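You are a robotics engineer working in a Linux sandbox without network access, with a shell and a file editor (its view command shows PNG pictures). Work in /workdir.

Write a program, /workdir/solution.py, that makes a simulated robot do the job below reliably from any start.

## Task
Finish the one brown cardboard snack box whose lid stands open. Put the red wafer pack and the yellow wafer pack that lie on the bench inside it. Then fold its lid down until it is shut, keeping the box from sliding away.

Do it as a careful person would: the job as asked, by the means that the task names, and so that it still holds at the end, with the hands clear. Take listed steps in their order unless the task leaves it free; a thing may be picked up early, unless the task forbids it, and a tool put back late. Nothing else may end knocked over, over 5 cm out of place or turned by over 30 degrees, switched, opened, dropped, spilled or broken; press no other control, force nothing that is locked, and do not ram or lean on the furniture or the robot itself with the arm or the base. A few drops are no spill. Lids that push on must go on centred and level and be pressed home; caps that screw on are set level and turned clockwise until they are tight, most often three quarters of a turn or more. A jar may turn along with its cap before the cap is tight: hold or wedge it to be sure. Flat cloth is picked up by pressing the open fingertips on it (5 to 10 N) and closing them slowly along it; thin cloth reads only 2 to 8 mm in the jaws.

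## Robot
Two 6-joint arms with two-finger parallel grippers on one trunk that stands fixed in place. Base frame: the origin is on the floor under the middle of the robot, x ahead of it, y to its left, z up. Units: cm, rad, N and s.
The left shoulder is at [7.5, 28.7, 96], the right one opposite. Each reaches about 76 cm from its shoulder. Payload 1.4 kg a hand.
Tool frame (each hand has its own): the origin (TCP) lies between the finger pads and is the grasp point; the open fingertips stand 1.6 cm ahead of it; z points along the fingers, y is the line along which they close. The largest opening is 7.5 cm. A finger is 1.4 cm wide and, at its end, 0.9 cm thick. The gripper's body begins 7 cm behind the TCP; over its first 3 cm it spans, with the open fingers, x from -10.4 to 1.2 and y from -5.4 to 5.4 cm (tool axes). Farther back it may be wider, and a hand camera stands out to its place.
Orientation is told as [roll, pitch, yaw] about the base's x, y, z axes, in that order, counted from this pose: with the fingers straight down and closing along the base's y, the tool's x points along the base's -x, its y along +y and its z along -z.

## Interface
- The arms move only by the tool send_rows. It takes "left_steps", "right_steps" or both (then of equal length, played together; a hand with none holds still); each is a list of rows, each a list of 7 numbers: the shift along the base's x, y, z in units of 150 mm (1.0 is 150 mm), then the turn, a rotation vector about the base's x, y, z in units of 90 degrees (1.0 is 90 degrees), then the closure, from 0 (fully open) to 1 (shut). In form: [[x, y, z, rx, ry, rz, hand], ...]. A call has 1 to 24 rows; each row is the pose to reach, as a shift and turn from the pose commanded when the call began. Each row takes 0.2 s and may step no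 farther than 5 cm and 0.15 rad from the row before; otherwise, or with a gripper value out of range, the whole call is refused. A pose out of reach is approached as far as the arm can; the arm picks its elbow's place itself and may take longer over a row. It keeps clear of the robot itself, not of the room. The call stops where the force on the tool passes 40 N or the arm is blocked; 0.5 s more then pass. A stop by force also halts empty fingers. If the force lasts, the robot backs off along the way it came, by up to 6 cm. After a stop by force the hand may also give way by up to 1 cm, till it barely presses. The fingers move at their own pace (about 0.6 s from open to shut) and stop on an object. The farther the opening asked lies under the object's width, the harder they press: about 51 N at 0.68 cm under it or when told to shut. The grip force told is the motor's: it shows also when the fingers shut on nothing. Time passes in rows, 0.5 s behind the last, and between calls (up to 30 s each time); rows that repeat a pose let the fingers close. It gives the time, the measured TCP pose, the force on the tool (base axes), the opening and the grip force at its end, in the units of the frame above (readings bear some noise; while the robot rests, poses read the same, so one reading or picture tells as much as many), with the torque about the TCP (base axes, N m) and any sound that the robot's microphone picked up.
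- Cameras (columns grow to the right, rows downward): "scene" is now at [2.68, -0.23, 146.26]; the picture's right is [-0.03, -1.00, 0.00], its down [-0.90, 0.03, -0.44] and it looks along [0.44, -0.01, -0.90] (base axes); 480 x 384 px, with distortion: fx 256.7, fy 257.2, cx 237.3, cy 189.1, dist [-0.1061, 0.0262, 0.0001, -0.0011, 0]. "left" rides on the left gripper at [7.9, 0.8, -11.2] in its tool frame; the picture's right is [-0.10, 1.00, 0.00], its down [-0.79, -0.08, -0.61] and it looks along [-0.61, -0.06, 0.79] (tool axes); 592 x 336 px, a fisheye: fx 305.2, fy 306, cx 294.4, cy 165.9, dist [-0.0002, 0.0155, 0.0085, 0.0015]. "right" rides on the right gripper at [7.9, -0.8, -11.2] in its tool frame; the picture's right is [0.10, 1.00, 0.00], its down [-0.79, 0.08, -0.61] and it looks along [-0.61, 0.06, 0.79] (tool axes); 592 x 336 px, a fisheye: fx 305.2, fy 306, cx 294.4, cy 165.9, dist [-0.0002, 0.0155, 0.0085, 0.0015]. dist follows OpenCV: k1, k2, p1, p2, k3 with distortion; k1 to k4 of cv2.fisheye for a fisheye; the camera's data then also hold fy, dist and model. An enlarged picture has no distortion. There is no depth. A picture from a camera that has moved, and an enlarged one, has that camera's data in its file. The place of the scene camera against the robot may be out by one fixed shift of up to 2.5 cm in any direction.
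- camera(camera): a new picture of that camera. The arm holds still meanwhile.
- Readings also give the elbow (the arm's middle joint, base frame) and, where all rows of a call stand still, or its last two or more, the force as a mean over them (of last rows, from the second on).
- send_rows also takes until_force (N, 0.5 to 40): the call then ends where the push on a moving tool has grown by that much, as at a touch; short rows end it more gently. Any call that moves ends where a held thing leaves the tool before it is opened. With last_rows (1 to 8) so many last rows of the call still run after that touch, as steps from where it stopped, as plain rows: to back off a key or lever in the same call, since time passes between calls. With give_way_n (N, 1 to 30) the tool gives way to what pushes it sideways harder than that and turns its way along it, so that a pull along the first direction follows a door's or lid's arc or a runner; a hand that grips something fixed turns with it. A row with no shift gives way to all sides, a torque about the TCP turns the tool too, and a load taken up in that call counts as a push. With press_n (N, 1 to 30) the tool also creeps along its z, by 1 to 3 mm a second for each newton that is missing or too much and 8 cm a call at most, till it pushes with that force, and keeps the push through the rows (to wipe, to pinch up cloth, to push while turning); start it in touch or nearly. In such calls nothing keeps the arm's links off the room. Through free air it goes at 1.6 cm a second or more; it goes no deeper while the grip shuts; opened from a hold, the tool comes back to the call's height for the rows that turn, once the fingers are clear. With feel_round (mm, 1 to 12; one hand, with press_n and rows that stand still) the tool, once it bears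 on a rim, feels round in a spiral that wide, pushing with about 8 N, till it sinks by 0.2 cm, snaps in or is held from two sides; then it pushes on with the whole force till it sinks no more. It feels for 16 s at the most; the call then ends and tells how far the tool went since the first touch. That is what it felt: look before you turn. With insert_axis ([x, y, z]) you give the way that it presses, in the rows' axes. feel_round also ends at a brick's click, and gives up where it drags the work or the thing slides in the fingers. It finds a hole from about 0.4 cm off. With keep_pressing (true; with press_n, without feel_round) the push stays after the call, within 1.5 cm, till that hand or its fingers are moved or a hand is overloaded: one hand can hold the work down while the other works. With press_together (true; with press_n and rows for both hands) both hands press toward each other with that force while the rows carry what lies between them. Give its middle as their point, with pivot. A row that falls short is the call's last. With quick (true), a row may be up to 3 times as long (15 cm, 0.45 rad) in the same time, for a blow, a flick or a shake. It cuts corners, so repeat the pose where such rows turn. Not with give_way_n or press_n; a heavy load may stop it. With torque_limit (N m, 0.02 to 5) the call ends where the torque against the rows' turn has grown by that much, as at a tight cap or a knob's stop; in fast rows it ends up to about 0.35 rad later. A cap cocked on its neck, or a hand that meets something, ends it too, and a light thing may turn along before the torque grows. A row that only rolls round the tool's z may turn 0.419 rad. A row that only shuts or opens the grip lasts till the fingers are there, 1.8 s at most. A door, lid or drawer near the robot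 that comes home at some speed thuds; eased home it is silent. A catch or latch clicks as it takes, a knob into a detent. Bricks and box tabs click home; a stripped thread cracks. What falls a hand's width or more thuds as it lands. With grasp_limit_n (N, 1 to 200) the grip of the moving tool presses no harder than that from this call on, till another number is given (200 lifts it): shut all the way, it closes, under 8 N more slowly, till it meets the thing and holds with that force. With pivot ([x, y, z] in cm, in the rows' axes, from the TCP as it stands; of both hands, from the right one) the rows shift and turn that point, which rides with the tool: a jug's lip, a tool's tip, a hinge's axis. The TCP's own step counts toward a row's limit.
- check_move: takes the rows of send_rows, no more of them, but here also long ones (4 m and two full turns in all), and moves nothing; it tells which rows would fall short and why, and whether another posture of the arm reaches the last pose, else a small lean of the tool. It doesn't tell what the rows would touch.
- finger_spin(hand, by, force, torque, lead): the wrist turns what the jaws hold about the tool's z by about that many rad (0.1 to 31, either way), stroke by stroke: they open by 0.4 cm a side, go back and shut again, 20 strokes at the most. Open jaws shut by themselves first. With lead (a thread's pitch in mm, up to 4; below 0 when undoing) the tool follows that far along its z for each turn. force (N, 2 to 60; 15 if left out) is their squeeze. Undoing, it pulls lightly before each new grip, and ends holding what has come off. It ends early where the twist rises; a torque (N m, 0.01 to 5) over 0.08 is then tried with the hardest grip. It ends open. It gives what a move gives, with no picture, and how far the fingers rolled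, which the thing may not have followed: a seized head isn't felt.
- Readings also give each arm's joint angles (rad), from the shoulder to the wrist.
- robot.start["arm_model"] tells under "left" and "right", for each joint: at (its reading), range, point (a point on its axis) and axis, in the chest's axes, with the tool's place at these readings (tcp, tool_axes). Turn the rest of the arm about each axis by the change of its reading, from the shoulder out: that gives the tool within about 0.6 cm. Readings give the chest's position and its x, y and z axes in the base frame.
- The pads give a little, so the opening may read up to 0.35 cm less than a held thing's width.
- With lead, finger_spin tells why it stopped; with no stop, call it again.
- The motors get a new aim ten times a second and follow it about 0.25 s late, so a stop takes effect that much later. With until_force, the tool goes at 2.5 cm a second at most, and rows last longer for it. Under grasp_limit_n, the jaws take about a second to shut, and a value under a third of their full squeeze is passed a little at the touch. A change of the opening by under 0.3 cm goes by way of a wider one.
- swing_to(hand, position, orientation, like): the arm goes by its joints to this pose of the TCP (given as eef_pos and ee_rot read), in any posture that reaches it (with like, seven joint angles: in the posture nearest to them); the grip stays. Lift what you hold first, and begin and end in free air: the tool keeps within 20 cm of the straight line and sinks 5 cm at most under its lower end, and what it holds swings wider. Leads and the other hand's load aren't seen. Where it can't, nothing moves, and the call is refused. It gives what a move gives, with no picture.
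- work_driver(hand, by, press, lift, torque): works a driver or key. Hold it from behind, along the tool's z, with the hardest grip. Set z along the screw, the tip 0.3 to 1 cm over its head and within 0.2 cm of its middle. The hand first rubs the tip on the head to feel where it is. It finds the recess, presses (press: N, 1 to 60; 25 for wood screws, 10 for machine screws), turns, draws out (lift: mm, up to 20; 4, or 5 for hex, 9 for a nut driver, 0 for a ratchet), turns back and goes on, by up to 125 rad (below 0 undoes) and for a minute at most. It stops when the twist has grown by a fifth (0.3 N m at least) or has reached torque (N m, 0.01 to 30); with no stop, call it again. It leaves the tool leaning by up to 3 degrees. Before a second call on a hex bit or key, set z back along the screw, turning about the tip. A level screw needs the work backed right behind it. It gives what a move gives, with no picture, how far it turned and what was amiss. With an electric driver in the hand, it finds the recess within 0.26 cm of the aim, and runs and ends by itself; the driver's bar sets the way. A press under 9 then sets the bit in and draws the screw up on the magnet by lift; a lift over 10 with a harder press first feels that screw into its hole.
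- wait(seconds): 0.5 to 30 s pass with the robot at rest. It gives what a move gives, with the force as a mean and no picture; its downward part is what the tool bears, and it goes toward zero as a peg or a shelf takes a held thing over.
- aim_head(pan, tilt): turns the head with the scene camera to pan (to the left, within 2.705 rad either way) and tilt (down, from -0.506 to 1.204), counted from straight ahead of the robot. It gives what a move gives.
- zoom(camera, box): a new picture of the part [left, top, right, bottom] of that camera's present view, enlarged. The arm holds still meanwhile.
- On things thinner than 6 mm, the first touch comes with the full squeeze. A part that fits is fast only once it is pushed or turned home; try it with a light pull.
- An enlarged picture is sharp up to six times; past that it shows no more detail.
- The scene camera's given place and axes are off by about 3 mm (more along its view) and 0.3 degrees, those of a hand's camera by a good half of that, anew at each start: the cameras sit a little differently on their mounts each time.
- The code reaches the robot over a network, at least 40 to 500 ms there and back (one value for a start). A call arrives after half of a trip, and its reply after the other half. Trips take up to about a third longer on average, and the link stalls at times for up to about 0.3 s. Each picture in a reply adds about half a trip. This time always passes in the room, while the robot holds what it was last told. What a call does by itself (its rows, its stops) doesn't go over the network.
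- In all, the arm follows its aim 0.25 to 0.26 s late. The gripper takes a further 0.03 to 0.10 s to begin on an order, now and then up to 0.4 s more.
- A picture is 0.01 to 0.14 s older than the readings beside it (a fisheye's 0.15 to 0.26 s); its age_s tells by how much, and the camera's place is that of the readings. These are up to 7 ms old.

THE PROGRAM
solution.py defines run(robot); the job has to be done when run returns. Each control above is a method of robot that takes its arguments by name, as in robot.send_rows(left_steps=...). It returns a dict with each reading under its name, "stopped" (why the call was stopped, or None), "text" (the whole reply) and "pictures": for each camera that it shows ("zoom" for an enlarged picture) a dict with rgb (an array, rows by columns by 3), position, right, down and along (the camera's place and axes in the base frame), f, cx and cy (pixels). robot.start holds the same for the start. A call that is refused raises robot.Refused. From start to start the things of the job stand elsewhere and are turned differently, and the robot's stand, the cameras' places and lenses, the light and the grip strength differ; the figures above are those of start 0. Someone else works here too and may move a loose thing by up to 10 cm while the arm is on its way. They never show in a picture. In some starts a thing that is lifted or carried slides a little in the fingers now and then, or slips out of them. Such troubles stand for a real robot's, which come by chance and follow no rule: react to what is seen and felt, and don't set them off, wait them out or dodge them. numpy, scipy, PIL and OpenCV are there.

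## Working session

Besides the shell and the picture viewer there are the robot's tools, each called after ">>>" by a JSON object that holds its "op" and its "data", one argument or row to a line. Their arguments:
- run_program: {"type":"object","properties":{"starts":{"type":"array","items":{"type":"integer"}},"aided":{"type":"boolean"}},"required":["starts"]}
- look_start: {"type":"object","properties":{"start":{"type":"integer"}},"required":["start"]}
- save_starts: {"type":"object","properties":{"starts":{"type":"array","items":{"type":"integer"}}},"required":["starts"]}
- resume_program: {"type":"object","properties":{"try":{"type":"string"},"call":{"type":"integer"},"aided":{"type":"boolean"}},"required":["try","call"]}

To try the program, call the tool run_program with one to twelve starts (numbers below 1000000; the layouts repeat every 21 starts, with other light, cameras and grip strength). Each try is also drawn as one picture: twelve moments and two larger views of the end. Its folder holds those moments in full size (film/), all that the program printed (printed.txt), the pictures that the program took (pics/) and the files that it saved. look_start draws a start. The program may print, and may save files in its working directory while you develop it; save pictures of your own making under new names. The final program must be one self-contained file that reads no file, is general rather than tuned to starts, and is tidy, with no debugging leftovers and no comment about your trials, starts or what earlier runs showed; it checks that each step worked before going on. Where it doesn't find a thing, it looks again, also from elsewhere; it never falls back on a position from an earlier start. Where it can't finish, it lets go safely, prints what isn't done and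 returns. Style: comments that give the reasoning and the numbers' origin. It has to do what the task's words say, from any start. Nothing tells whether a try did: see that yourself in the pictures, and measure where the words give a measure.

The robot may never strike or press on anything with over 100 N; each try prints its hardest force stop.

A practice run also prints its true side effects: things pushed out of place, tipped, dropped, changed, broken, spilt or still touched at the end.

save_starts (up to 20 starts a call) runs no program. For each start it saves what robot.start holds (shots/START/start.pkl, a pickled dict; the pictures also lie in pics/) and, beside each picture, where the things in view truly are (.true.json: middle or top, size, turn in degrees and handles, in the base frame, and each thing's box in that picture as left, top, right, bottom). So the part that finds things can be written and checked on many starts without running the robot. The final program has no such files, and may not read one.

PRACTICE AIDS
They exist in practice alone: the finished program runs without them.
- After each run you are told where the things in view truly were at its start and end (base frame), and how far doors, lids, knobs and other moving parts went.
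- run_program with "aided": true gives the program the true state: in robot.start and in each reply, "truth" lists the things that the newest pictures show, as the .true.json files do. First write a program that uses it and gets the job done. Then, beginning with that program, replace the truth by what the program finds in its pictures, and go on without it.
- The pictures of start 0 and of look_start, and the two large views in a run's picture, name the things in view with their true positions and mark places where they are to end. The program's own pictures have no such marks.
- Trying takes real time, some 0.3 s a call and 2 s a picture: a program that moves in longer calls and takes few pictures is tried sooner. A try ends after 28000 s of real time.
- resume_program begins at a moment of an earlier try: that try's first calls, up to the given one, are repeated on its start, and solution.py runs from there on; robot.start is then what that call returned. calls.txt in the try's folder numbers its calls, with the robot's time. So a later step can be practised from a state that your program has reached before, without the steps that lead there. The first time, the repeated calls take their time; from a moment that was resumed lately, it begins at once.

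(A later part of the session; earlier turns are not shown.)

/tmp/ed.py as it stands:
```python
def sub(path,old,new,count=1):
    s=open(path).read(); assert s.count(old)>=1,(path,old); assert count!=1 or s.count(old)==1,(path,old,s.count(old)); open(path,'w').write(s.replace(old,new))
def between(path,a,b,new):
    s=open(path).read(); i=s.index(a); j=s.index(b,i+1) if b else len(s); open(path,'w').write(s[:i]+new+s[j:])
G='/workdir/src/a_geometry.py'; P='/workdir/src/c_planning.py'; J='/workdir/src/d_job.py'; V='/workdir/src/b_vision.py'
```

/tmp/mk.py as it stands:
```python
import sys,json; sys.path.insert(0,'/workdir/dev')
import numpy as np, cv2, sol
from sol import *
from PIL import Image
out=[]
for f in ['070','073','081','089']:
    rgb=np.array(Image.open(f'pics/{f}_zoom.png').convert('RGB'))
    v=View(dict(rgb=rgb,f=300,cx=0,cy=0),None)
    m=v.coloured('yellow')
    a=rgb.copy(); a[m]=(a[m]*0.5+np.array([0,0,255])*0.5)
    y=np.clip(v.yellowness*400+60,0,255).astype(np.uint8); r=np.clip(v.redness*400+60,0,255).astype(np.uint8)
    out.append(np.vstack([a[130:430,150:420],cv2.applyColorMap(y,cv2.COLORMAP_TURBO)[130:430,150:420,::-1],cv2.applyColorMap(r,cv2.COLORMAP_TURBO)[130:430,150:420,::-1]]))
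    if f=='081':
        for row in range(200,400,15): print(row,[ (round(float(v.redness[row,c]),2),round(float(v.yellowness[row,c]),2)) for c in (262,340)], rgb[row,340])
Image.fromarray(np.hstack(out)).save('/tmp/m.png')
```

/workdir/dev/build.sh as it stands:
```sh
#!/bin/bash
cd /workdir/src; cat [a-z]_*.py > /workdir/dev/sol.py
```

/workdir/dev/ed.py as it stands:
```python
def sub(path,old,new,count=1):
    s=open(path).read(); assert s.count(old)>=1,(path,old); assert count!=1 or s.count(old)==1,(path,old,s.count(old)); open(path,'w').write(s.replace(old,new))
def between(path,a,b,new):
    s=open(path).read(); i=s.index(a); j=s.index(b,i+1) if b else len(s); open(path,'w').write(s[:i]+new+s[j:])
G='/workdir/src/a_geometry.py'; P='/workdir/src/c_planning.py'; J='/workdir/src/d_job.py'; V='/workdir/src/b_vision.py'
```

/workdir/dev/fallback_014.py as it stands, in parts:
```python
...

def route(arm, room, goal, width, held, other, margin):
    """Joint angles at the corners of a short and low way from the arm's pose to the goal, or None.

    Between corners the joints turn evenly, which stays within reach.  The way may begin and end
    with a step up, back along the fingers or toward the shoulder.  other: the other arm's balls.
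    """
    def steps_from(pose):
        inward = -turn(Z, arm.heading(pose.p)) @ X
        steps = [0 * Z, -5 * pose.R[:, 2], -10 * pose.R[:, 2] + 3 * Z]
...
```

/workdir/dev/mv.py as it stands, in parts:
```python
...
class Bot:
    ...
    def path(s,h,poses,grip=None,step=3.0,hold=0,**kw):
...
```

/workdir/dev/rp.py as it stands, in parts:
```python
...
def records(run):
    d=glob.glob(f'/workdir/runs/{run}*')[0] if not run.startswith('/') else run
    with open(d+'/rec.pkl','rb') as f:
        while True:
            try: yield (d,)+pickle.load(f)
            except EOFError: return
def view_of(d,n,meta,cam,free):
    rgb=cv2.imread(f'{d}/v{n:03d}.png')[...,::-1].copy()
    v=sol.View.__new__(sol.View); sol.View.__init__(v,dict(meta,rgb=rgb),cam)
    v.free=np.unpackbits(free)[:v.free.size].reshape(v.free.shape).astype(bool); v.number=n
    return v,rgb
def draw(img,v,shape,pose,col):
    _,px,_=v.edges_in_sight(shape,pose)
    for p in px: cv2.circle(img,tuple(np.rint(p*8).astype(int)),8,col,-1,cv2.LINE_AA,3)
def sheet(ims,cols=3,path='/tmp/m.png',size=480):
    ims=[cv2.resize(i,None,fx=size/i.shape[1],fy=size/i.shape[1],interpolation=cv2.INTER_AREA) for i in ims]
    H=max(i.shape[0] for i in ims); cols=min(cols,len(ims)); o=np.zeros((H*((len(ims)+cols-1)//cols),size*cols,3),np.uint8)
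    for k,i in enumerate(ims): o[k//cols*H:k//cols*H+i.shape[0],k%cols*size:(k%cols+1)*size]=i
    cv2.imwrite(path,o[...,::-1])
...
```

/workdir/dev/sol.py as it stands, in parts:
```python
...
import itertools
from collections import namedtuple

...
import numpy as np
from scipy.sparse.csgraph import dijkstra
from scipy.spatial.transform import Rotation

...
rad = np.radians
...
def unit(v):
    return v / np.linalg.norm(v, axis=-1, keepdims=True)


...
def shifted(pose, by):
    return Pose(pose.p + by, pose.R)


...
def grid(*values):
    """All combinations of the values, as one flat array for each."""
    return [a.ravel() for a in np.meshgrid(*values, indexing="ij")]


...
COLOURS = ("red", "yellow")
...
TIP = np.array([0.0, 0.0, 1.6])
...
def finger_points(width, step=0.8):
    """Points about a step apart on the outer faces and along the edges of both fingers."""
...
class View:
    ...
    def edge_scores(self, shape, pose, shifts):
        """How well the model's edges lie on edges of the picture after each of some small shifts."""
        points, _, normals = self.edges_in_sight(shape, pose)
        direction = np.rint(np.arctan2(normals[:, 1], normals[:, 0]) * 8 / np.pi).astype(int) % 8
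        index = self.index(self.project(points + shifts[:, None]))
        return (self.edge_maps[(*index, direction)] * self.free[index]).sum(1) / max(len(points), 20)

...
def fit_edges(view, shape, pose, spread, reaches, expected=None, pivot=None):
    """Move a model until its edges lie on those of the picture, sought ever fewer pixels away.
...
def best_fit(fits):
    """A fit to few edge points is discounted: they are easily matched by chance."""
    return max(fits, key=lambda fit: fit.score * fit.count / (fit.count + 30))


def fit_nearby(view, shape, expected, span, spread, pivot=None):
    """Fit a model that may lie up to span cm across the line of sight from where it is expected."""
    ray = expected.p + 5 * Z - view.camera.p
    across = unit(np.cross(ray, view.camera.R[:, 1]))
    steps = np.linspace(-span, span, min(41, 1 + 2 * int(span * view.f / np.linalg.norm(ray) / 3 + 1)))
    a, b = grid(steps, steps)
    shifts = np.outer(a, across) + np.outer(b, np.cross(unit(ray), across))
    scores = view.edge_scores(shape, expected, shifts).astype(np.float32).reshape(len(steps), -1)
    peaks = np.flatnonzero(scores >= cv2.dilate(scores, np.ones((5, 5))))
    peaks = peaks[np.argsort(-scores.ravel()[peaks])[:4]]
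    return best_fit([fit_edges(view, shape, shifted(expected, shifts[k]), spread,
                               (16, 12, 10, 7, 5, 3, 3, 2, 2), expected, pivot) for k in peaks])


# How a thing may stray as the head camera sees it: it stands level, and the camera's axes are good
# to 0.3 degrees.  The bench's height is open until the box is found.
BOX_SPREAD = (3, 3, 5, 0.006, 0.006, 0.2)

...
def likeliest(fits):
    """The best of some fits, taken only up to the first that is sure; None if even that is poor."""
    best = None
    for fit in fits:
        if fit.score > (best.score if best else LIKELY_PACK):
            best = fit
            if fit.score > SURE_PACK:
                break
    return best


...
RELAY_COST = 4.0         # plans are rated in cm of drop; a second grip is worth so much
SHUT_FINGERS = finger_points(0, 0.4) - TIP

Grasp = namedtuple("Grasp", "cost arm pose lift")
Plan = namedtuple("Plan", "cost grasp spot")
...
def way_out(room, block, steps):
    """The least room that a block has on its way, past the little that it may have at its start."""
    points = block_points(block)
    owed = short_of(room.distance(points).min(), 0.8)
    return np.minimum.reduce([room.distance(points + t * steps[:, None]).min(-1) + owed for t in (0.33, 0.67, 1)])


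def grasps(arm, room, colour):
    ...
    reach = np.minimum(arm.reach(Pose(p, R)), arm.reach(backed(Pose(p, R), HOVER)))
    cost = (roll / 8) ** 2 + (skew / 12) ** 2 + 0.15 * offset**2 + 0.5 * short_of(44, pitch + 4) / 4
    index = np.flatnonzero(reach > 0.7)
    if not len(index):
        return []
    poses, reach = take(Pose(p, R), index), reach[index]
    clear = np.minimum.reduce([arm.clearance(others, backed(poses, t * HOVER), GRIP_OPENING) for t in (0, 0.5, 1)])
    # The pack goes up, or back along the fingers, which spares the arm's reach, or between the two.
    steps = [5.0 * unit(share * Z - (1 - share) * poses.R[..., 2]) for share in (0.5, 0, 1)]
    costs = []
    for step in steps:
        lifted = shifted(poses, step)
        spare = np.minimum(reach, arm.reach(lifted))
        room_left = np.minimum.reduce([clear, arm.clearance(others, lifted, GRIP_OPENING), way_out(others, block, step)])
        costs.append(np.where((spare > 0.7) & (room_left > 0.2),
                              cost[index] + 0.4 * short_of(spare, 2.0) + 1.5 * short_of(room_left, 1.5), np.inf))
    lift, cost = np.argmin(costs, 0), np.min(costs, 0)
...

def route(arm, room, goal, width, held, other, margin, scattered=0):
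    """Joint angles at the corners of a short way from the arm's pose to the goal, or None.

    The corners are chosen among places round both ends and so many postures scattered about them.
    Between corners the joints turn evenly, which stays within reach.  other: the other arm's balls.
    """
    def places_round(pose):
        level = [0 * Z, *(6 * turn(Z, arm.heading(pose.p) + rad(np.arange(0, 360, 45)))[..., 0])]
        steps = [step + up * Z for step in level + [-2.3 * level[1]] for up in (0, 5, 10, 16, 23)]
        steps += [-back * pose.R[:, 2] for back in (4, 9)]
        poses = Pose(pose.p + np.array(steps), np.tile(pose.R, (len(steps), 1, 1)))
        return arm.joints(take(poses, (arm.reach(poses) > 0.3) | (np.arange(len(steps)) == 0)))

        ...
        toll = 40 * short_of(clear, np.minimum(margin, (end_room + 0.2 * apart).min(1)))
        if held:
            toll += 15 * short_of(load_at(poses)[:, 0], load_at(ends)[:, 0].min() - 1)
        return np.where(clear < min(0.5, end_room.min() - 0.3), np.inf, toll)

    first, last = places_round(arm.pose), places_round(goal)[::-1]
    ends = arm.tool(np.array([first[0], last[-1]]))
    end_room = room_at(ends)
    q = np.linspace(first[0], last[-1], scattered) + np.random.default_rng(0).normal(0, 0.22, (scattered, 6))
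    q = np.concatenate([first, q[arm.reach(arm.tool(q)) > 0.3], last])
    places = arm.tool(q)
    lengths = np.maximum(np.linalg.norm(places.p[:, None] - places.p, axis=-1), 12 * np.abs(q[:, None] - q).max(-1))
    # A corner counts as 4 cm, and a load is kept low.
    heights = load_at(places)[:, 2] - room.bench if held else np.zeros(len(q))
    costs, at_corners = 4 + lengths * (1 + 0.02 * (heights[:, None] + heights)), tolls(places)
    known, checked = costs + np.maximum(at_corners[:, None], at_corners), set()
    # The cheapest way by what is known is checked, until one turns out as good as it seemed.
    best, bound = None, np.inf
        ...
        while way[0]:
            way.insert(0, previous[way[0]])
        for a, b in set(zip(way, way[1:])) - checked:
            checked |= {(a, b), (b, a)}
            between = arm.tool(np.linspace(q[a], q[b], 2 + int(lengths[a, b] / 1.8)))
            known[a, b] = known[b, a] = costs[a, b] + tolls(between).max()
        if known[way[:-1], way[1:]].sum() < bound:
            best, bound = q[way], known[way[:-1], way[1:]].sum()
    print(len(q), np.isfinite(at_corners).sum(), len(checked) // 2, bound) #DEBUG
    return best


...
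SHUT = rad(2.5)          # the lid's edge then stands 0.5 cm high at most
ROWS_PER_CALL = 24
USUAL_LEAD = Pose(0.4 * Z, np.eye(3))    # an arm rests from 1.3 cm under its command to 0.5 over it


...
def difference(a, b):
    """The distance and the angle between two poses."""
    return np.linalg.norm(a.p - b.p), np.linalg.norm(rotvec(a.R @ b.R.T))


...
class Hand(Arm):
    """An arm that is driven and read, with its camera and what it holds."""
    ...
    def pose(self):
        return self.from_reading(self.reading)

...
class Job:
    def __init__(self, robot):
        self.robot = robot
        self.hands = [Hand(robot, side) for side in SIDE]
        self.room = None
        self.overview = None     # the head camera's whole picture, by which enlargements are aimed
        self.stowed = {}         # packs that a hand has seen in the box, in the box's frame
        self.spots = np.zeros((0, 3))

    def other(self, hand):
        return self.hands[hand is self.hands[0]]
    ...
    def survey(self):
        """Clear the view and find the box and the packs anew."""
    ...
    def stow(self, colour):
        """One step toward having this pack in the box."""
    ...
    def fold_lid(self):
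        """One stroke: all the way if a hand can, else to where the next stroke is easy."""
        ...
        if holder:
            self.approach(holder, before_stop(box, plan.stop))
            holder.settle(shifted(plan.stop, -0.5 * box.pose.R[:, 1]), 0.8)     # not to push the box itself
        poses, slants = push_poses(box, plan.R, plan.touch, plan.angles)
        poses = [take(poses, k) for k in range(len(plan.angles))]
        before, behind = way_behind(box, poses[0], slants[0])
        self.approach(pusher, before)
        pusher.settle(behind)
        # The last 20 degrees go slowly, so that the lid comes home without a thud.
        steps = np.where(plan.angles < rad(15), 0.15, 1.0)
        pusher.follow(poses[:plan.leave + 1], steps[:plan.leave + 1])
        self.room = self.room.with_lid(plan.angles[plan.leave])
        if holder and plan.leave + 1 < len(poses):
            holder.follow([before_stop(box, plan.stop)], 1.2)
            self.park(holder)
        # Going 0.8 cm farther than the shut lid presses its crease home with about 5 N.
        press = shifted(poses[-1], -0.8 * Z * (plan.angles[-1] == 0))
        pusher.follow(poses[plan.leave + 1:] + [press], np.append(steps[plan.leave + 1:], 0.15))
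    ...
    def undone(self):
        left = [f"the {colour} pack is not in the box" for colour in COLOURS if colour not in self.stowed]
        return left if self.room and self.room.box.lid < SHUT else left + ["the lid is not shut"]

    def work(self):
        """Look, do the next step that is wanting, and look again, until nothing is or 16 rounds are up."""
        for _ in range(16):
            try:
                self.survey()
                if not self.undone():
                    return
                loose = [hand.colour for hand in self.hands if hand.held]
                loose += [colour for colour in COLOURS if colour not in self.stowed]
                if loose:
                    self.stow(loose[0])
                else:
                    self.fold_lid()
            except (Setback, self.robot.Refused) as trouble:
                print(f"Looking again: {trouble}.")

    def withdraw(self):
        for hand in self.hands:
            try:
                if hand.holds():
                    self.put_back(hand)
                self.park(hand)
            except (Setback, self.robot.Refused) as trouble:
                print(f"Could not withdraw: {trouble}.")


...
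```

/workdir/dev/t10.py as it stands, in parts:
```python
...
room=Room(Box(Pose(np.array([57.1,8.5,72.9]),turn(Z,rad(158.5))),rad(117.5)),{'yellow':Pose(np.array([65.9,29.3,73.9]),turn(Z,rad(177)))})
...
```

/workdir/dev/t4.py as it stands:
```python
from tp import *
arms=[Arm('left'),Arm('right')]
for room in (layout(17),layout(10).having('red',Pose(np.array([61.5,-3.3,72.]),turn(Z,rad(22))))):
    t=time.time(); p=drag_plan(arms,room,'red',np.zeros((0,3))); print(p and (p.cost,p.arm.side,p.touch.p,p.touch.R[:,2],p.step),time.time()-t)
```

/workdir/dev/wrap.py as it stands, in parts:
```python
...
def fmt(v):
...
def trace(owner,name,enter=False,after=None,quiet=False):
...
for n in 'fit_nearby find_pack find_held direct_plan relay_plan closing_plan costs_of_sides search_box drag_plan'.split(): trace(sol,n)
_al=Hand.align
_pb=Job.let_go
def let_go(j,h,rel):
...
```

```bash
cd /workdir/dev; export OMP_NUM_THREADS=1 OPENBLAS_NUM_THREADS=1; cat > /tmp/e.py <<'EOF'
import sys; sys.path.insert(0,'/workdir/dev')
from ed import *
sub(P,"other, margin, scattered=0):","other, margin):")
sub(P,"""places round both ends and so many postures scattered about them.
    Between corners""","""places round both ends and postures scattered between them.
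    Between corners""")
sub(P,"    q = np.linspace(first[0], last[-1], scattered) + np.random.default_rng(0).normal(0, 0.22, (scattered, 6))\n",
      "    q = np.linspace(first[0], last[-1], len(SCATTER)) + SCATTER\n")
sub(P,"    print(len(q), np.isfinite(at_corners).sum(), len(checked) // 2, bound) #DEBUG\n","")
sub(P,"SHUT_FINGERS = finger_points(0, 0.4) - TIP\n","SHUT_FINGERS = finger_points(0, 0.4) - TIP\nSCATTER = np.random.default_rng(0).normal(0, 0.22, (150, 6))     # in rad: about 10 cm at the hand\n")
sub(P,"for share in (0.5, 0, 1)]","for share in (1, 0.5, 0)]")
sub(P,"""    best = None
    for k in sorted(np.flatnonzero(way_out(others, block, steps) > 0.5), key=lambda k: costs[k]):
""","""    on_bench = np.vstack([spots - 4, spots + 4, pack.p, room.box.pose.p])[:, :2]
    safe = ((on_bench.min(0) <= ends[:, :2]) & (ends[:, :2] <= on_bench.max(0))).all(1)
    best = None
    for k in sorted(np.flatnonzero(safe & (way_out(others, block, steps) > 0.5)), key=lambda k: costs[k]):
""")
between(J,"    def work(self):","    def withdraw(self):",'''    def next_step(self):
        """The colour of the pack to see to, the one in a hand first, or "lid" once both are in."""
        loose = [hand.colour for hand in self.hands if hand.held]
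        loose = loose or [colour for colour in COLOURS if colour not in self.stowed]
        return min(loose or ["lid"], key=lambda step: self.tries[step] // 3)

    def work(self):
        """Look, do the next step that is wanting, and look again, until none is or one is hopeless."""
        while self.tries["look"] < TRIES:
            step = "look"
            try:
                self.survey()
                step = self.next_step()
                if not self.undone() or self.tries[step] == TRIES:
                    return
                self.tries[step] += 1
                if step == "lid":
                    self.fold_lid()
                else:
                    self.stow(step)
            except (Setback, self.robot.Refused) as trouble:
                self.tries["look"] += step == "look"
                print(f"Looking again: {trouble}.")

''')
sub(J,"ROWS_PER_CALL = 24\n","ROWS_PER_CALL = 24\nTRIES = 9                # for each pack and the lid; a pack takes three if it is dragged and regripped\n")
sub(J,"        self.spots = np.zeros((0, 3))\n","        self.spots = np.zeros((0, 3))\n        self.tries = Counter()\n")
sub(G,"from collections import namedtuple","from collections import Counter, namedtuple")
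sub(J,"        # The last 20 degrees go slowly, so that the lid comes home without a thud.\n","        # The last 20 degrees go slowly, to ease the lid home.\n")
sub(J,"rad(15), 0.15, 1.0)","rad(15), 0.12, 1.0)")
EOF
python3 /tmp/e.py; bash build.sh; python3 t10.py | head -12; python3 t4.py | tail -5; cat ../solution.py
```

```text
5.775704309082366 [54.3  8.3 78.6] [ 0.3 -0.4 -0.9] [-0.9  0.1 -0.3] (np.float64(0.0), np.float64(2.1), np.float64(0.0))
clear 0.7613884229292196 1.1635515001576533 reach 7.15162622522309 6.3319714091813 [0.9 1.  1.3 0.7 2.3 1.3] [0.3 0.8 1.2 0.6 1.3 0.3]
[[ 43.8  -3.   79.7]
 [ 44.2  -8.9  84.7]
 [ 49.4 -11.4  94.7]
 [ 50.    2.6 102.8]
 [ 48.8  10.8  92.3]
 [ 54.3   8.3  87.3]]
[0, 0, 3] -0.3 reach 6.8 8 [-7.2  1.9 -8. ] 3.6 25.3
[0, 0, 6] -0.5 reach 6.2 13 [-5.5  1.9 -8. ] 5.8 24.7
[0, -3, 0] 2.1 reach 4.5 4 [-8.9  3.8 -8. ] 2.9 23.4
[0, -6, 0] 4.5 reach 1.8 4 [-8.9  3.8 -8. ] 5.1 20.7
None 0.47536277770996094
None 0.005333423614501953
import sys; sys.path.insert(0,'/workdir/dev')
from wrap import run
```

>>> {"op": "run_program", "data": {
  "starts": [10,18],
  "aided": true
}}

```text
start 10: the program ran to its end; ended at 265 s after 118 calls; force stops 0; side effects: none; picture: runs/018_start10/film.png
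truly, at the start (base frame, cm): wafer pack middle [54.6, -7.5, 72.0], turned 22.0 degrees; snack box top [55.5, 7.6, 71.1], turned 158.0 degrees; wafer pack middle [63.7, 28.1, 72.0], turned -3.0 degrees; lid middle [52.4, -0.2, 83.8], turned to 117.4 degrees (shut 0.0, open 115.0); snack box middle [55.5, 7.6, 74.2], turned 158.0 degrees
truly, at the end (base frame, cm): wafer pack middle [53.8, 6.5, 72.1], turned -26.0 degrees; snack box top [55.5, 7.7, 71.1], turned 159.0 degrees; wafer pack middle [55.3, 7.5, 74.1], turned -21.0 degrees; lid middle [55.9, 8.7, 77.0], turned to 0.8 degrees (shut 0.0, open 115.0)
truly, parts that move: lid turns from 0 (shut) to 115 (open) degrees: 117.4 at the start, -0 to 117.5 on the way, 0.8 at the end; left side wall turns from 0 (shut) to 90 (open) degrees: 2.2 at the start, 2.2 to 2.5 on the way, 2.2 at the end; left front corner flap turns from 0 (shut) to 90 (open) degrees: 3.6 at the start, 3.6 to 3.6 on the way, 3.6 at the end; left back corner flap turns from 0 (shut) to 90 (open) degrees: 0.1 at the start, 0.1 to 0.1 on the way, 0.1 at the end; left front corner flap turns from 0 (shut) to 90 (open) degrees: 178.2 at the start, 178.2 to 178.2 on the way, 178.2 at the end; left side wall front tab turns from 0 (shut) to 60 (open) degrees: -0 at the start, -0 to -0 on the way, -0 at the end; left side wall rear tab turns from 0 (shut) to 60 (open) degrees: -0 at the start, -0 to -0 on the way, -0 at the end; left front corner flap tab turns from 0 (shut) to 60 (open) degrees: -0 at the start, -0 to -0 on the way, -0 at the end
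Both packs are in the box and its lid is shut.

start 18: the program ran to its end; ended at 247 s after 124 calls; force stops 0; side effects: none; picture: runs/018_start18/film.png
truly, at the start (base frame, cm): wafer pack middle [56.1, -26.9, 72.0], turned 86.0 degrees; snack box top [58.6, 9.3, 71.1], turned -90.0 degrees; wafer pack middle [51.8, 26.1, 72.0], turned 91.0 degrees; lid middle [67.0, 9.3, 83.8], turned to 117.4 degrees (shut 0.0, open 115.0); snack box middle [58.6, 9.3, 74.2], turned -90.0 degrees
truly, at the end (base frame, cm): wafer pack middle [58.4, 12.2, 72.1], turned -173.0 degrees; snack box top [58.6, 9.2, 71.1], turned -90.0 degrees; wafer pack middle [58.4, 6.5, 72.1], turned -180.0 degrees; lid middle [57.5, 9.2, 77.0], turned to 0.8 degrees (shut 0.0, open 115.0)
truly, parts that move: lid turns from 0 (shut) to 115 (open) degrees: 117.4 at the start, -0 to 118.1 on the way, 0.8 at the end; left side wall turns from 0 (shut) to 90 (open) degrees: 2.2 at the start, 2.2 to 2.5 on the way, 2.2 at the end; left front corner flap turns from 0 (shut) to 90 (open) degrees: 3.6 at the start, 3.6 to 3.6 on the way, 3.6 at the end; left back corner flap turns from 0 (shut) to 90 (open) degrees: 0.1 at the start, 0.1 to 0.1 on the way, 0.1 at the end; left front corner flap turns from 0 (shut) to 90 (open) degrees: 178.2 at the start, 178.2 to 178.2 on the way, 178.2 at the end; left front corner flap turns from 0 (shut) to 90 (open) degrees: 1.1 at the start, 1.1 to 1.1 on the way, 1.1 at the end; left side wall front tab turns from 0 (shut) to 60 (open) degrees: -0 at the start, -0 to -0 on the way, -0 at the end; left front corner flap tab turns from 0 (shut) to 60 (open) degrees: 0 at the start, 0 to 0 on the way, 0 at the end
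Both packs are in the box and its lid is shut.
```

View /workdir/runs/018_start18/film.png

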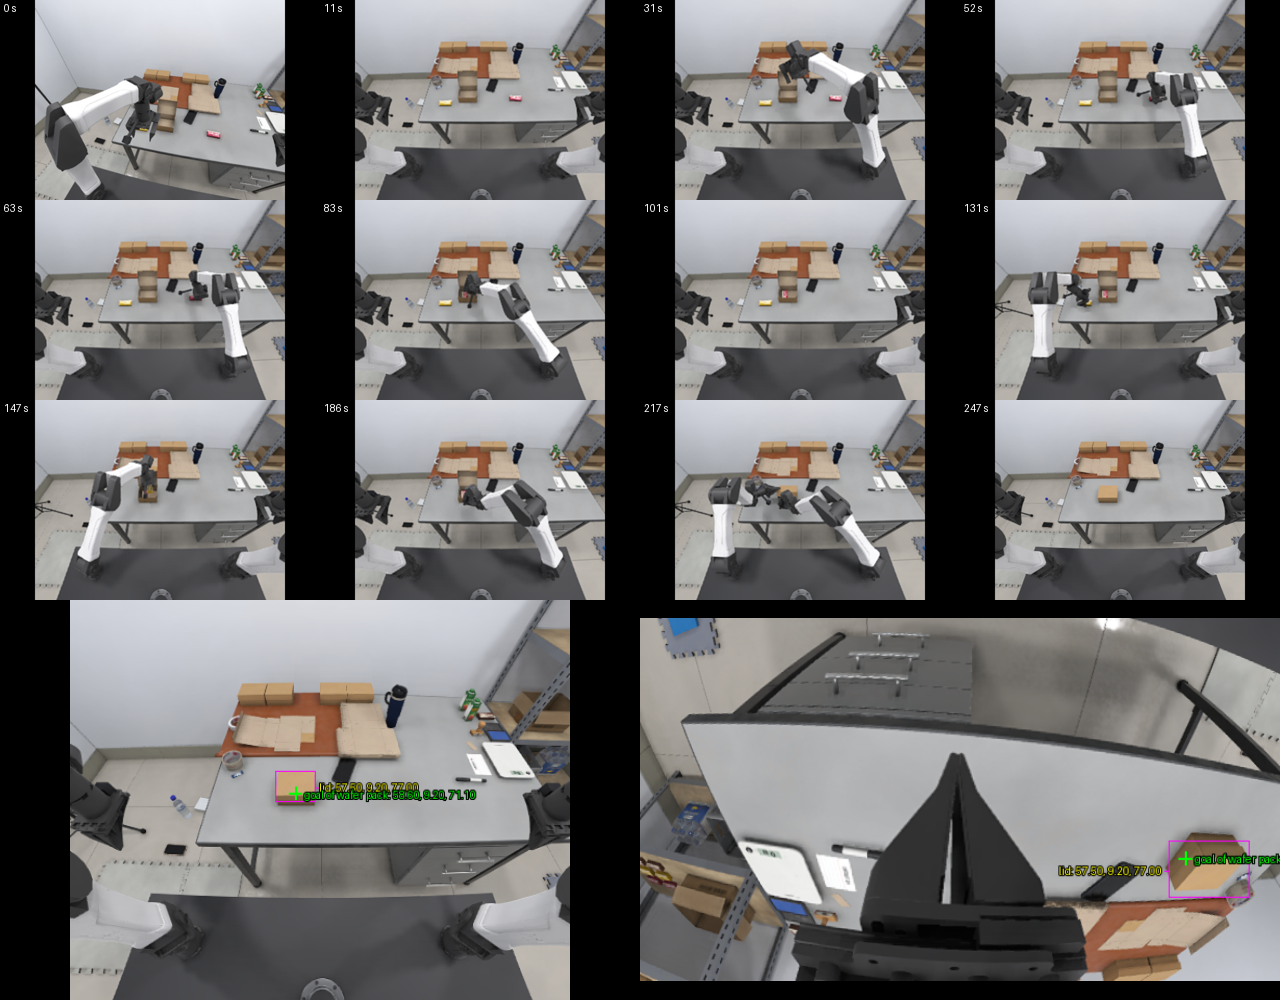

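```bash
cd /workdir; python3 dev/sm.py 018; grep -n "closing_plan\|fold_lid\|measure_box" runs/018_start18/log.txt | cut -c1-260; cat dev/sm.py; cat dev/t4.py
```

```text
018_start10 Flr R5.7 Fly R6.1 C1.4r8 thud t262.2
018_start18 Frr arby:v012=0.33 arby:v012=0.33 R5.9 Fly R3.0 C5.0l8 t245.4
5:   - measure_box Box(P([60.   8.1 72.4] z[-0.  0.  1.] y-90) lid 117.4) -> Box(P([59.6  8.  72.8] z[0. 0. 1.] y-90) lid 117.0)  [2.1s]
59:   - measure_box Box(P([59.6  8.  72.8] z[0. 0. 1.] y-90) lid 117.0) -> None  [0.5s]
65:   - measure_box Box(P([59.6  8.  72.8] z[0. 0. 1.] y-90) lid 117.0) -> Box(P([59.6  8.  72.8] z[0. 0. 1.] y-90) lid 117.0)  [1.9s]
115:   - measure_box Box(P([59.6  8.  72.8] z[0. 0. 1.] y-90) lid 117.0) -> Box(P([59.6  8.  72.8] z[0. 0. 1.] y-90) lid 117.0)  [1.5s]
118:   - measure_box Box(P([59.6  8.  72.8] z[0. 0. 1.] y-90) lid 117.0) -> Box(P([59.6  8.  72.8] z[0. 0. 1.] y-90) lid 117.0)  [1.4s]
120: > fold_lid 
121:   - closing_plan  -> Closing(5.0 left [ 0.6  -0.78 -0.17] (-4.7, 9.2) leave 8 P([52.4  7.2 75.8] z[ 0.6   0.48 -0.64] y-80))  [6.8s]
139:   - measure_box Box(P([59.6  8.  72.8] z[0. 0. 1.] y-90) lid 0.0) -> Box(P([59.6  7.9 72.8] z[0. 0. 1.] y-90) lid -1.0)  [1.6s]
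142:   - measure_box Box(P([59.6  7.9 72.8] z[0. 0. 1.] y-90) lid -1.0) -> Box(P([59.6  7.9 72.8] z[0. 0. 1.] y-90) lid -1.0)  [1.5s]
"""summary of runs: sm.py 013"""
import sys,glob,re,os
for pat in sys.argv[1:]:
  for d in sorted(glob.glob(f'/workdir/runs/{pat}*'),key=lambda d:(d.split('_')[0],int(d.split('start')[1]))):
    if not os.path.exists(d+'/log.txt'): continue
    L=open(d+'/log.txt').read().split('\n'); out=[]
    for l in L:
        l=l.strip(); m=re.match(r'- (find_pack|find_held|fit_nearby) (v\d+).*-> (Fit\(([\d.-]+) n(\d+)|None)',l)
        if m:
            sc=float(m[4]) if m[4] else 0
            if sc<(0.47 if m[1]=='fit_nearby' else 0.85): out.append(f'{m[1][-4:]}:{m[2]}={sc}')
        elif l.startswith('!!'): out.append('STOP' if not l.startswith('!! None') else re.search(r'heard: ([^\']*)',l)[1])
        elif l.startswith('! '):
            t='!'+l.split(' ',2)[2]
            if not out or out[-1]!=t: out.append(t)
        elif l.startswith('> fetch'): out.append('F'+l.split()[3][0]+l.split()[2][0])
        elif l.startswith('> drag'): out.append('DRAG')
        elif l.startswith('> put_on_bench'): out.append('RELAY')
        elif l.startswith('> let_go'): out.append('R'+re.search(r'Rel\(([\d.]+)',l)[1])
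        elif l.startswith('- closing_plan'): m=re.search(r'Closing\(([\d.]+) (\w).*leave (\d+)',l); out.append(f'C{m[1]}{m[2]}{m[3]}' if m else 'Cnone')
        elif 'Traceback' in l: out.append('TRACEBACK')
        elif l.startswith('cpu'): out.append('t'+l.split()[-1])
    print(os.path.basename(d),' '.join(out))
from tp import *
arms=[Arm('left'),Arm('right')]
for room in (layout(17),layout(10).having('red',Pose(np.array([61.5,-3.3,72.]),turn(Z,rad(22))))):
    t=time.time(); p=drag_plan(arms,room,'red',np.zeros((0,3))); print(p and (p.cost,p.arm.side,p.touch.p,p.touch.R[:,2],p.step),time.time()-t)
```

```bash
cd /workdir/dev; export OMP_NUM_THREADS=1 OPENBLAS_NUM_THREADS=1; cat rp.py mk.py; sed -n 12,22p ../runs/018_start18/log.txt | cut -c1-220; python3 mk.py 018_start18:12
```

```text
"""replay recorded vision calls: rp.py run [view numbers] -> /tmp/m.png"""
import sys,pickle,glob,time
import numpy as np, cv2, sol
from sol import *
import wrap; from wrap import fmt; wrap.log=lambda *a:None; wrap.RECORD=False
def records(run):
    d=glob.glob(f'/workdir/runs/{run}*')[0] if not run.startswith('/') else run
    with open(d+'/rec.pkl','rb') as f:
        while True:
            try: yield (d,)+pickle.load(f)
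            except EOFError: return
def view_of(d,n,meta,cam,free):
    rgb=cv2.imread(f'{d}/v{n:03d}.png')[...,::-1].copy()
    v=sol.View.__new__(sol.View); sol.View.__init__(v,dict(meta,rgb=rgb),cam)
    v.free=np.unpackbits(free)[:v.free.size].reshape(v.free.shape).astype(bool); v.number=n
    return v,rgb
def draw(img,v,shape,pose,col):
    _,px,_=v.edges_in_sight(shape,pose)
    for p in px: cv2.circle(img,tuple(np.rint(p*8).astype(int)),8,col,-1,cv2.LINE_AA,3)
def sheet(ims,cols=3,path='/tmp/m.png',size=480):
    ims=[cv2.resize(i,None,fx=size/i.shape[1],fy=size/i.shape[1],interpolation=cv2.INTER_AREA) for i in ims]
    H=max(i.shape[0] for i in ims); cols=min(cols,len(ims)); o=np.zeros((H*((len(ims)+cols-1)//cols),size*cols,3),np.uint8)
    for k,i in enumerate(ims): o[k//cols*H:k//cols*H+i.shape[0],k%cols*size:(k%cols+1)*size]=i
    cv2.imwrite(path,o[...,::-1])
def replay(run,nums,only=None):
    ims=[]
    for d,name,n,meta,cam,free,a,r,T in records(run):
        if n not in nums or name=='measure_lid' or (only and name!=only): continue
        v,rgb=view_of(d,n,meta,cam,free); t=time.time()
        new=getattr(sol,name)(v,*a); print(run,n,name,'old',fmt(r),'new',fmt(new),f'{time.time()-t:.1f}s')
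        img=(255*(rgb/255)**0.7).astype(np.uint8); img[~v.free]//=2
        shape=a[0] if name=='fit_nearby' else PACK_SHAPE
        if r: draw(img,v,shape,r.pose,(255,0,255))
        if new: draw(img,v,shape,new.pose,(0,255,0))
        cv2.putText(img,f'{run} {n} {name}',(5,18),0,0.6,(255,255,255),1); ims.append(img)
    return ims
if __name__=='__main__':
    ims=[]
    for arg in sys.argv[1:]:
        run,nums,*only=arg.split(':'); ims+=replay(run,[int(x) for x in nums.split(',')],*only)
    sheet(ims)
from rp import *
ims=[]
for arg in sys.argv[1:]:
    run,nums=arg.split(':'); nums=[int(x) for x in nums.split(',')]
    for d,name,n,meta,cam,free,a,r,T in records('/workdir/runs/'+run):
        if n in nums and name in('find_pack','find_held'):
            v,rgb=view_of(d,n,meta,cam,free); img=(255*(rgb/255)**0.7).astype(np.uint8); new=getattr(sol,name)(v,*a)
            m=v.coloured(a[0]).astype(np.uint8); cs=cv2.findContours(m,cv2.RETR_LIST,cv2.CHAIN_APPROX_NONE)[0]; cv2.drawContours(img,cs,-1,(0,0,255),1)
            if new: draw(img,v,PACK_SHAPE,new.pose,(0,255,0))
            c=np.argwhere(m).mean(0).astype(int) if m.any() else np.array([200,240]); h=170
            y,x=np.clip(c,h,np.array(img.shape[:2])-h); img=img[y-h:y+h,x-h:x+h].copy()
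            cv2.putText(img,f'{run} {n} {new.score if new else 0:.2f}',(5,18),0,0.5,(255,255,255),1); ims.append(img)
sheet(ims,4,size=400)
   - relay_plan red [1.72 2.38 0.   0.  ] 4.10 -> None  [0.9s]
   > fetch red right G(0.4 P([ 57.1 -27.9  75.1] z[ 0.05 -0.47 -0.88] y84) roll 5 [0. 0. 5.])
     > visit_box right
       - travel right P([50.7  6.8 90. ] z[ 0.48  0.34 -0.81] y-63) -> None err [-0.14  0.01  0.76] 0.6 lead [0.  0.  0.4] w7.5 [0.2s]
       - fit_nearby v012 -> Fit(0.33 n334 P([57.6  6.4 71.7] z[0.03 0.02 1.  ] y-89))  [1.0s]
       - fit_nearby v012 -> Fit(0.33 n334 P([57.6  6.4 71.7] z[0.03 0.02 1.  ] y-89))  [1.0s]
       - travel right P([52.6  3.  95.6] z[ 0.48  0.34 -0.81] y-145) -> None err [-0.14  0.11  0.59] 0.8 lead [0.  0.  0.4] w7.5 [0.2s]
       - fit_nearby v015 -> Fit(0.67 n393 P([58.3  7.4 69.8] z[0.06 0.05 1.  ] y-89))  [0.8s]
       - align right P([58.3  7.4 69.8] z[0.06 0.05 1.  ] y-89) P([59.6  8.  72.8] z[0. 0. 1.] y-90) -> None shift [-1.54 -1.73  1.51] slack [-4.34 -0.08  0.44] [0.0s]
     - travel right P([ 56.8 -24.6  81.2] z[ 0.05 -0.47 -0.88] y84) -> None err [-0.23  0.31  0.24] 0.9 lead [0.  0.  0.4] w6.19 [0.1s]
     - find_pack v020 red -> Fit(1.10 n177 P([ 57.7 -28.6  73.4] z[-0.03 -0.    1.  ] y87))  [0.1s]Traceback (most recent call last):
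  File "/workdir/dev/mk.py", line 13, in <module>
    sheet(ims,4,size=400)
    ~~~~~^^^^^^^^^^^^^^^^
  File "/workdir/dev/rp.py", line 22, in sheet
    H=max(i.shape[0] for i in ims); cols=min(cols,len(ims)); o=np.zeros((H*((len(ims)+cols-1)//cols),size*cols,3),np.uint8)
ValueError: max() iterable argument is empty
```

```bash
cd /workdir/dev; export OMP_NUM_THREADS=1 OPENBLAS_NUM_THREADS=1; cat > t13.py <<'EOF'
from rp import *
ims=[]; t0=time.time(); res=[]
for d in sorted(glob.glob('/workdir/runs/01[3-9]*')):
    if not glob.glob(d+'/rec.pkl'): continue
    seen=set()
    for _,name,n,meta,cam,free,a,r,T in records(d):
        if name=='fit_nearby' and len(a)==5 and r.score<0.47 and n not in seen:
            seen.add(n); v,rgb=view_of(d,n,meta,cam,free); new=sol.fit_nearby(v,*a)
            print(d[-12:],n,'span',a[2],fmt(r),'new',fmt(new))
            img=(255*(rgb/255)**0.7).astype(np.uint8); img[~v.free]//=2
            draw(img,v,a[0],a[1],(255,0,255)); draw(img,v,a[0],new.pose,(0,255,0))
            cv2.putText(img,f'{d[-12:]} {n} {new.score:.2f}',(5,18),0,0.6,(255,255,255),1); ims.append(img)
sheet(ims[:12],4,size=400)
EOF
python3 t13.py
```

```text
s/013_start2 12 span 6.5 Fit(0.46 n405 P([44.4 -7.4 71.4] z[-0.08 -0.05  1.  ] y-116)) new Fit(0.46 n405 P([44.4 -7.4 71.4] z[-0.08 -0.05  1.  ] y-116))
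s/013_start2 15 span 6.5 Fit(0.40 n374 P([43.6 -7.8 72. ] z[-0.04 -0.02  1.  ] y-116)) new Fit(0.40 n374 P([43.6 -7.8 72. ] z[-0.04 -0.02  1.  ] y-116))
s/013_start4 49 span 6.5 Fit(0.42 n430 P([50.7 -5.4 70.3] z[ 0.   -0.03  1.  ] y-110)) new Fit(0.42 n430 P([50.7 -5.4 70.3] z[ 0.   -0.03  1.  ] y-110))
s/013_start9 79 span 2.0 Fit(0.44 n358 P([61.3  8.6 72.3] z[0.01 0.   1.  ] y-142)) new Fit(0.44 n358 P([61.3  8.6 72.3] z[0.01 0.   1.  ] y-142))
s/013_start9 82 span 6.5 Fit(0.42 n384 P([61.3  8.3 72.3] z[0.01 0.01 1.  ] y-143)) new Fit(0.42 n384 P([61.3  8.3 72.3] z[0.01 0.01 1.  ] y-143))
s/013_start9 114 span 2.0 Fit(0.42 n208 P([61.1  8.3 72.8] z[0.02 0.   1.  ] y-142)) new Fit(0.42 n208 P([61.1  8.3 72.8] z[0.02 0.   1.  ] y-142))
s/013_start9 130 span 2.0 Fit(0.45 n293 P([61.3  8.4 72.6] z[-0.01 -0.    1.  ] y-143)) new Fit(0.45 n293 P([61.3  8.4 72.6] z[-0.01 -0.    1.  ] y-143))
s/013_start9 141 span 2.0 Fit(0.24 n131 P([62.3  6.7 72.7] z[-0.01  0.01  1.  ] y-142)) new Fit(0.24 n131 P([62.3  6.7 72.7] z[-0.01  0.01  1.  ] y-142))
/016_start18 12 span 6.5 Fit(0.38 n338 P([57.6  6.5 71.5] z[0.02 0.02 1.  ] y-89)) new Fit(0.38 n338 P([57.6  6.5 71.5] z[0.02 0.02 1.  ] y-89))
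/018_start18 12 span 6.5 Fit(0.33 n334 P([57.6  6.4 71.7] z[0.03 0.02 1.  ] y-89)) new Fit(0.33 n334 P([57.6  6.4 71.7] z[0.03 0.02 1.  ] y-89))
```

View /tmp/m.png

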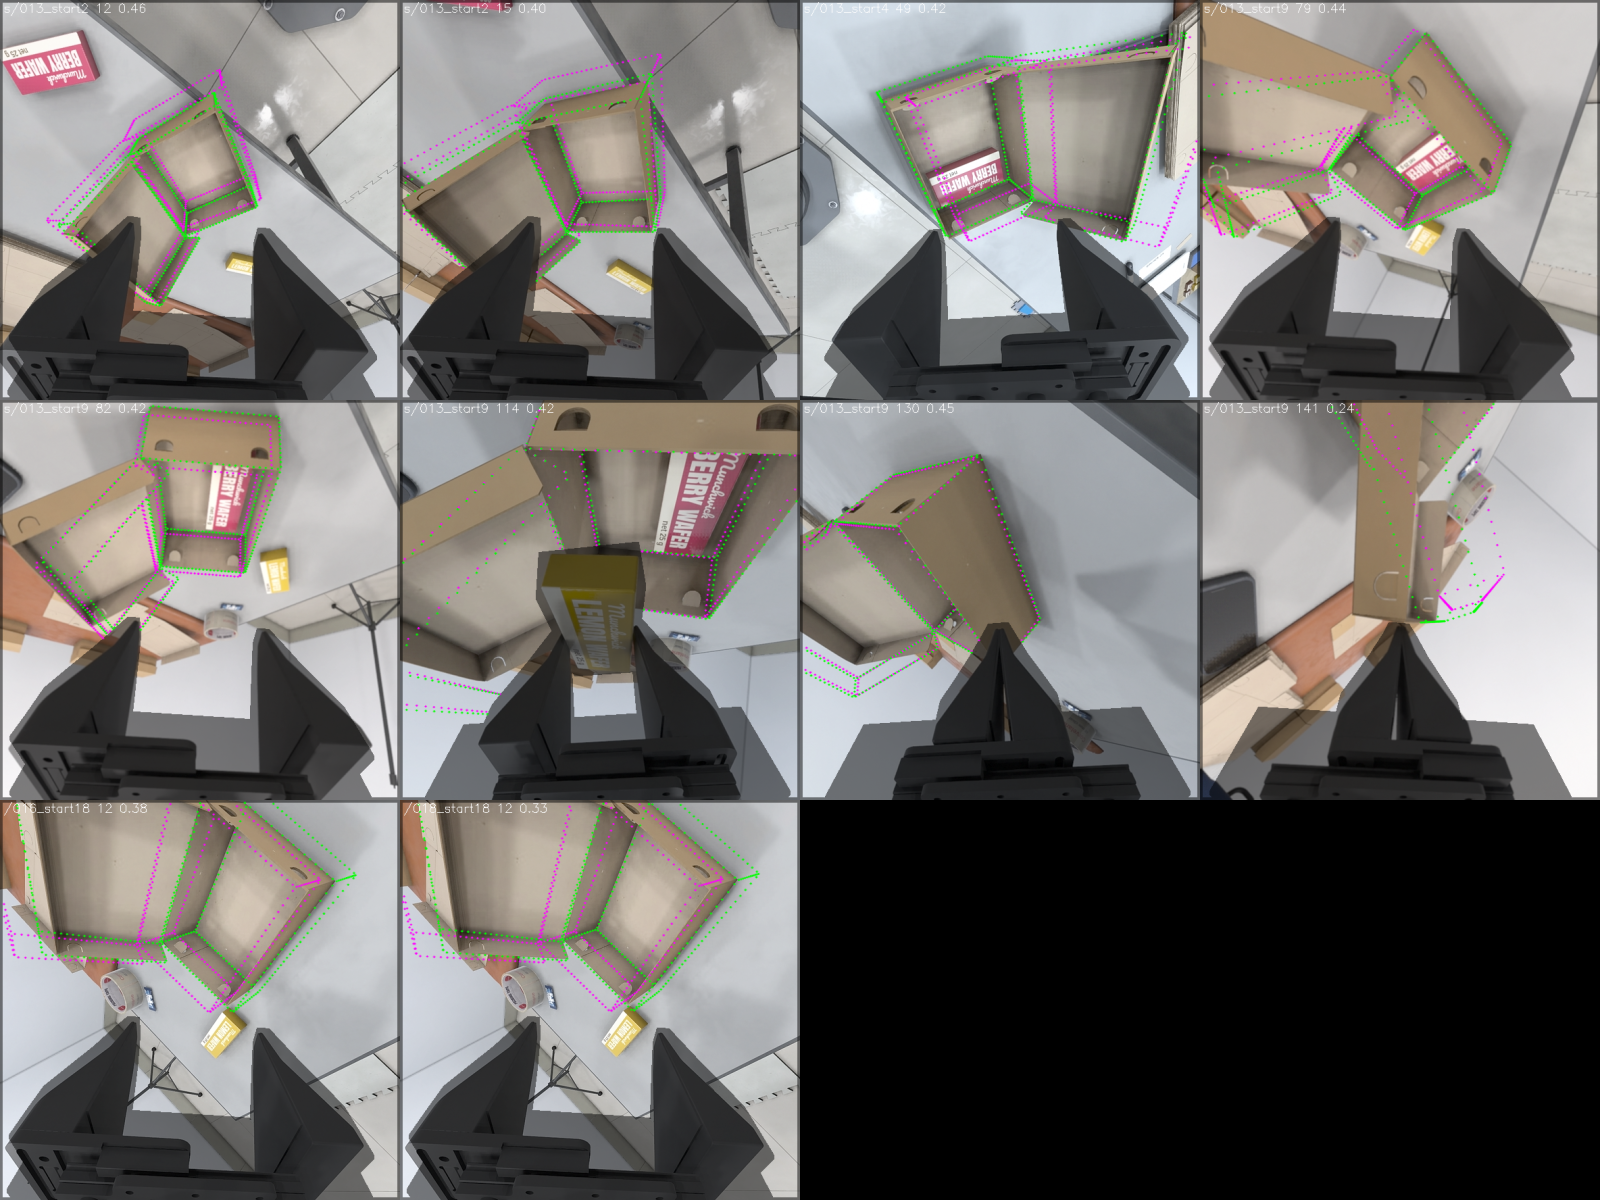

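```bash
cd /workdir/dev; export OMP_NUM_THREADS=1 OPENBLAS_NUM_THREADS=1; cat > /tmp/e.py <<'EOF'
import sys; sys.path.insert(0,'/workdir/dev')
from ed import *
between(V,"def fit_nearby(","# How a thing may stray",'''def fit_nearby(view, shape, expected, span, spread, pivot=None):
    """Fit a model that may lie up to span cm across the line of sight from where it is expected, and
    half as far along it.  A fit draws in from about 1 cm off, so that is how depths are spaced."""
    ray = expected.p + 5 * Z - view.camera.p
    across = unit(np.cross(ray, view.camera.R[:, 1]))
    steps = np.linspace(-span, span, min(41, 1 + 2 * int(span * view.f / np.linalg.norm(ray) / 3 + 1)))
    depth, a, b = grid(2.0 * np.arange(-(span // 3), span // 3 + 1), steps, steps)
    shifts = np.outer(depth, unit(ray)) + np.outer(a, across) + np.outer(b, np.cross(unit(ray), across))
    scores = np.array([view.edge_scores(shape, expected, part) for part in shifts.reshape(-1, len(steps), 3)])
    scores = scores.reshape(-1, len(steps), len(steps))
    peaks = np.flatnonzero(scores >= maximum_filter(scores, (1, 5, 5)))
    peaks = peaks[np.argsort(-scores.ravel()[peaks])[:3 + len(scores)]]
    return best_fit([fit_edges(view, shape, shifted(expected, shifts[k]), spread,
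                               (16, 12, 10, 7, 5, 3, 3, 2, 2), expected, pivot) for k in peaks])


''')
sub(G,"from scipy.sparse.csgraph import dijkstra\n","from scipy.ndimage import maximum_filter\nfrom scipy.sparse.csgraph import dijkstra\n")
EOF
python3 /tmp/e.py; bash build.sh; cat > t14.py <<'EOF'
from rp import *
for d in sorted(glob.glob('/workdir/runs/01[3-9]*')):
    if not glob.glob(d+'/rec.pkl'): continue
    seen=set(); out=[]
    for _,name,n,meta,cam,free,a,r,T in records(d):
        if name=='fit_nearby' and len(a)==5 and a[2]>3 and n not in seen:
            seen.add(n); v,rgb=view_of(d,n,meta,cam,free); t=time.time(); new=sol.fit_nearby(v,*a)
            out.append(f'{n}:{r.score:.2f}>{new.score:.2f} d{difference(r.pose,new.pose)[0]:.1f} {time.time()-t:.1f}s')
    print(d[-11:],' | '.join(out),flush=True)
EOF
python3 t14.py
```

```text
/013_start0 11:0.65>0.65 d0.0 2.1s | 67:0.53>0.53 d0.0 1.9s
/013_start1 14:0.65>0.65 d0.0 1.5s | 30:0.59>0.59 d0.0 2.0s
013_start10 13:0.58>0.58 d0.0 2.0s
/013_start2 12:0.46>0.71 d0.1 2.1s | 15:0.40>0.68 d0.9 2.2s | 19:0.66>0.66 d0.0 2.3s | 53:0.67>0.67 d0.0 1.8s
/013_start4 12:0.66>0.66 d0.0 2.4s | 49:0.42>0.55 d1.0 2.6s | 52:0.62>0.62 d0.0 2.4s
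/013_start5 13:0.64>0.64 d0.0 2.2s | 51:0.62>0.62 d0.0 2.4s
/013_start6 11:0.67>0.67 d0.0 2.1s | 50:0.62>0.62 d0.0 2.4s
/013_start7 12:0.61>0.61 d0.0 2.2s | 52:0.63>0.63 d0.0 2.4s
/013_start8 13:0.53>0.53 d0.0 2.6s | 62:0.53>0.53 d0.0 2.0s
/013_start9 13:0.65>0.66 d0.0 2.1s | 79:0.44>0.44 d0.0 2.4s | 82:0.42>0.42 d0.0 2.6s | 86:0.47>0.47 d0.1 2.7s | 96:0.52>0.52 d0.0 2.5s
016_start10 12:0.57>0.58 d0.0 2.2s | 55:0.72>0.72 d0.0 2.4s
016_start12 13:0.72>0.72 d0.0 2.5s | 54:0.64>0.64 d0.0 2.5s
016_start13 11:0.64>0.64 d0.0 2.9s | 51:0.63>0.63 d0.0 2.5s
016_start14 12:0.61>0.61 d0.0 2.1s | 56:0.60>0.60 d0.0 1.9s
016_start15 12:0.65>0.65 d0.0 1.9s | 52:0.63>0.63 d0.0 2.0s
016_start16 12:0.63>0.63 d0.0 2.2s | 54:0.59>0.72 d0.1 2.0s
016_start17 13:0.66>0.66 d0.0 2.7s | 32:0.64>0.64 d0.0 2.4s
016_start18 12:0.38>0.64 d2.5 2.2s | 15:0.69>0.69 d0.0 2.3s | 63:0.62>0.62 d0.0 2.1s
016_start19 11:0.69>0.69 d0.0 1.8s | 57:0.64>0.64 d0.0 2.2s
016_start20 12:0.69>0.69 d0.0 2.5s | 53:0.59>0.59 d0.0 2.1s
018_start10 12:0.57>0.57 d0.0 2.0s | 87:0.68>0.68 d0.0 2.3s
018_start18 12:0.33>0.64 d2.6 1.7s | 15:0.67>0.67 d0.0 1.9s | 60:0.62>0.62 d0.0 1.7s
```

```bash
cd /workdir/dev; python3 - <<'EOF'
from ed import *
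sub('wrap.py',"_al=Hand.align\n","trace(sol,'bare_spots',after=lambda r,*a:f'{len(r)} {r.min(0,initial=99)} {r.max(0,initial=-99)}')\n")
EOF
bash build.sh; cp sol.py sol_019.py
```

```text
(no output)
```

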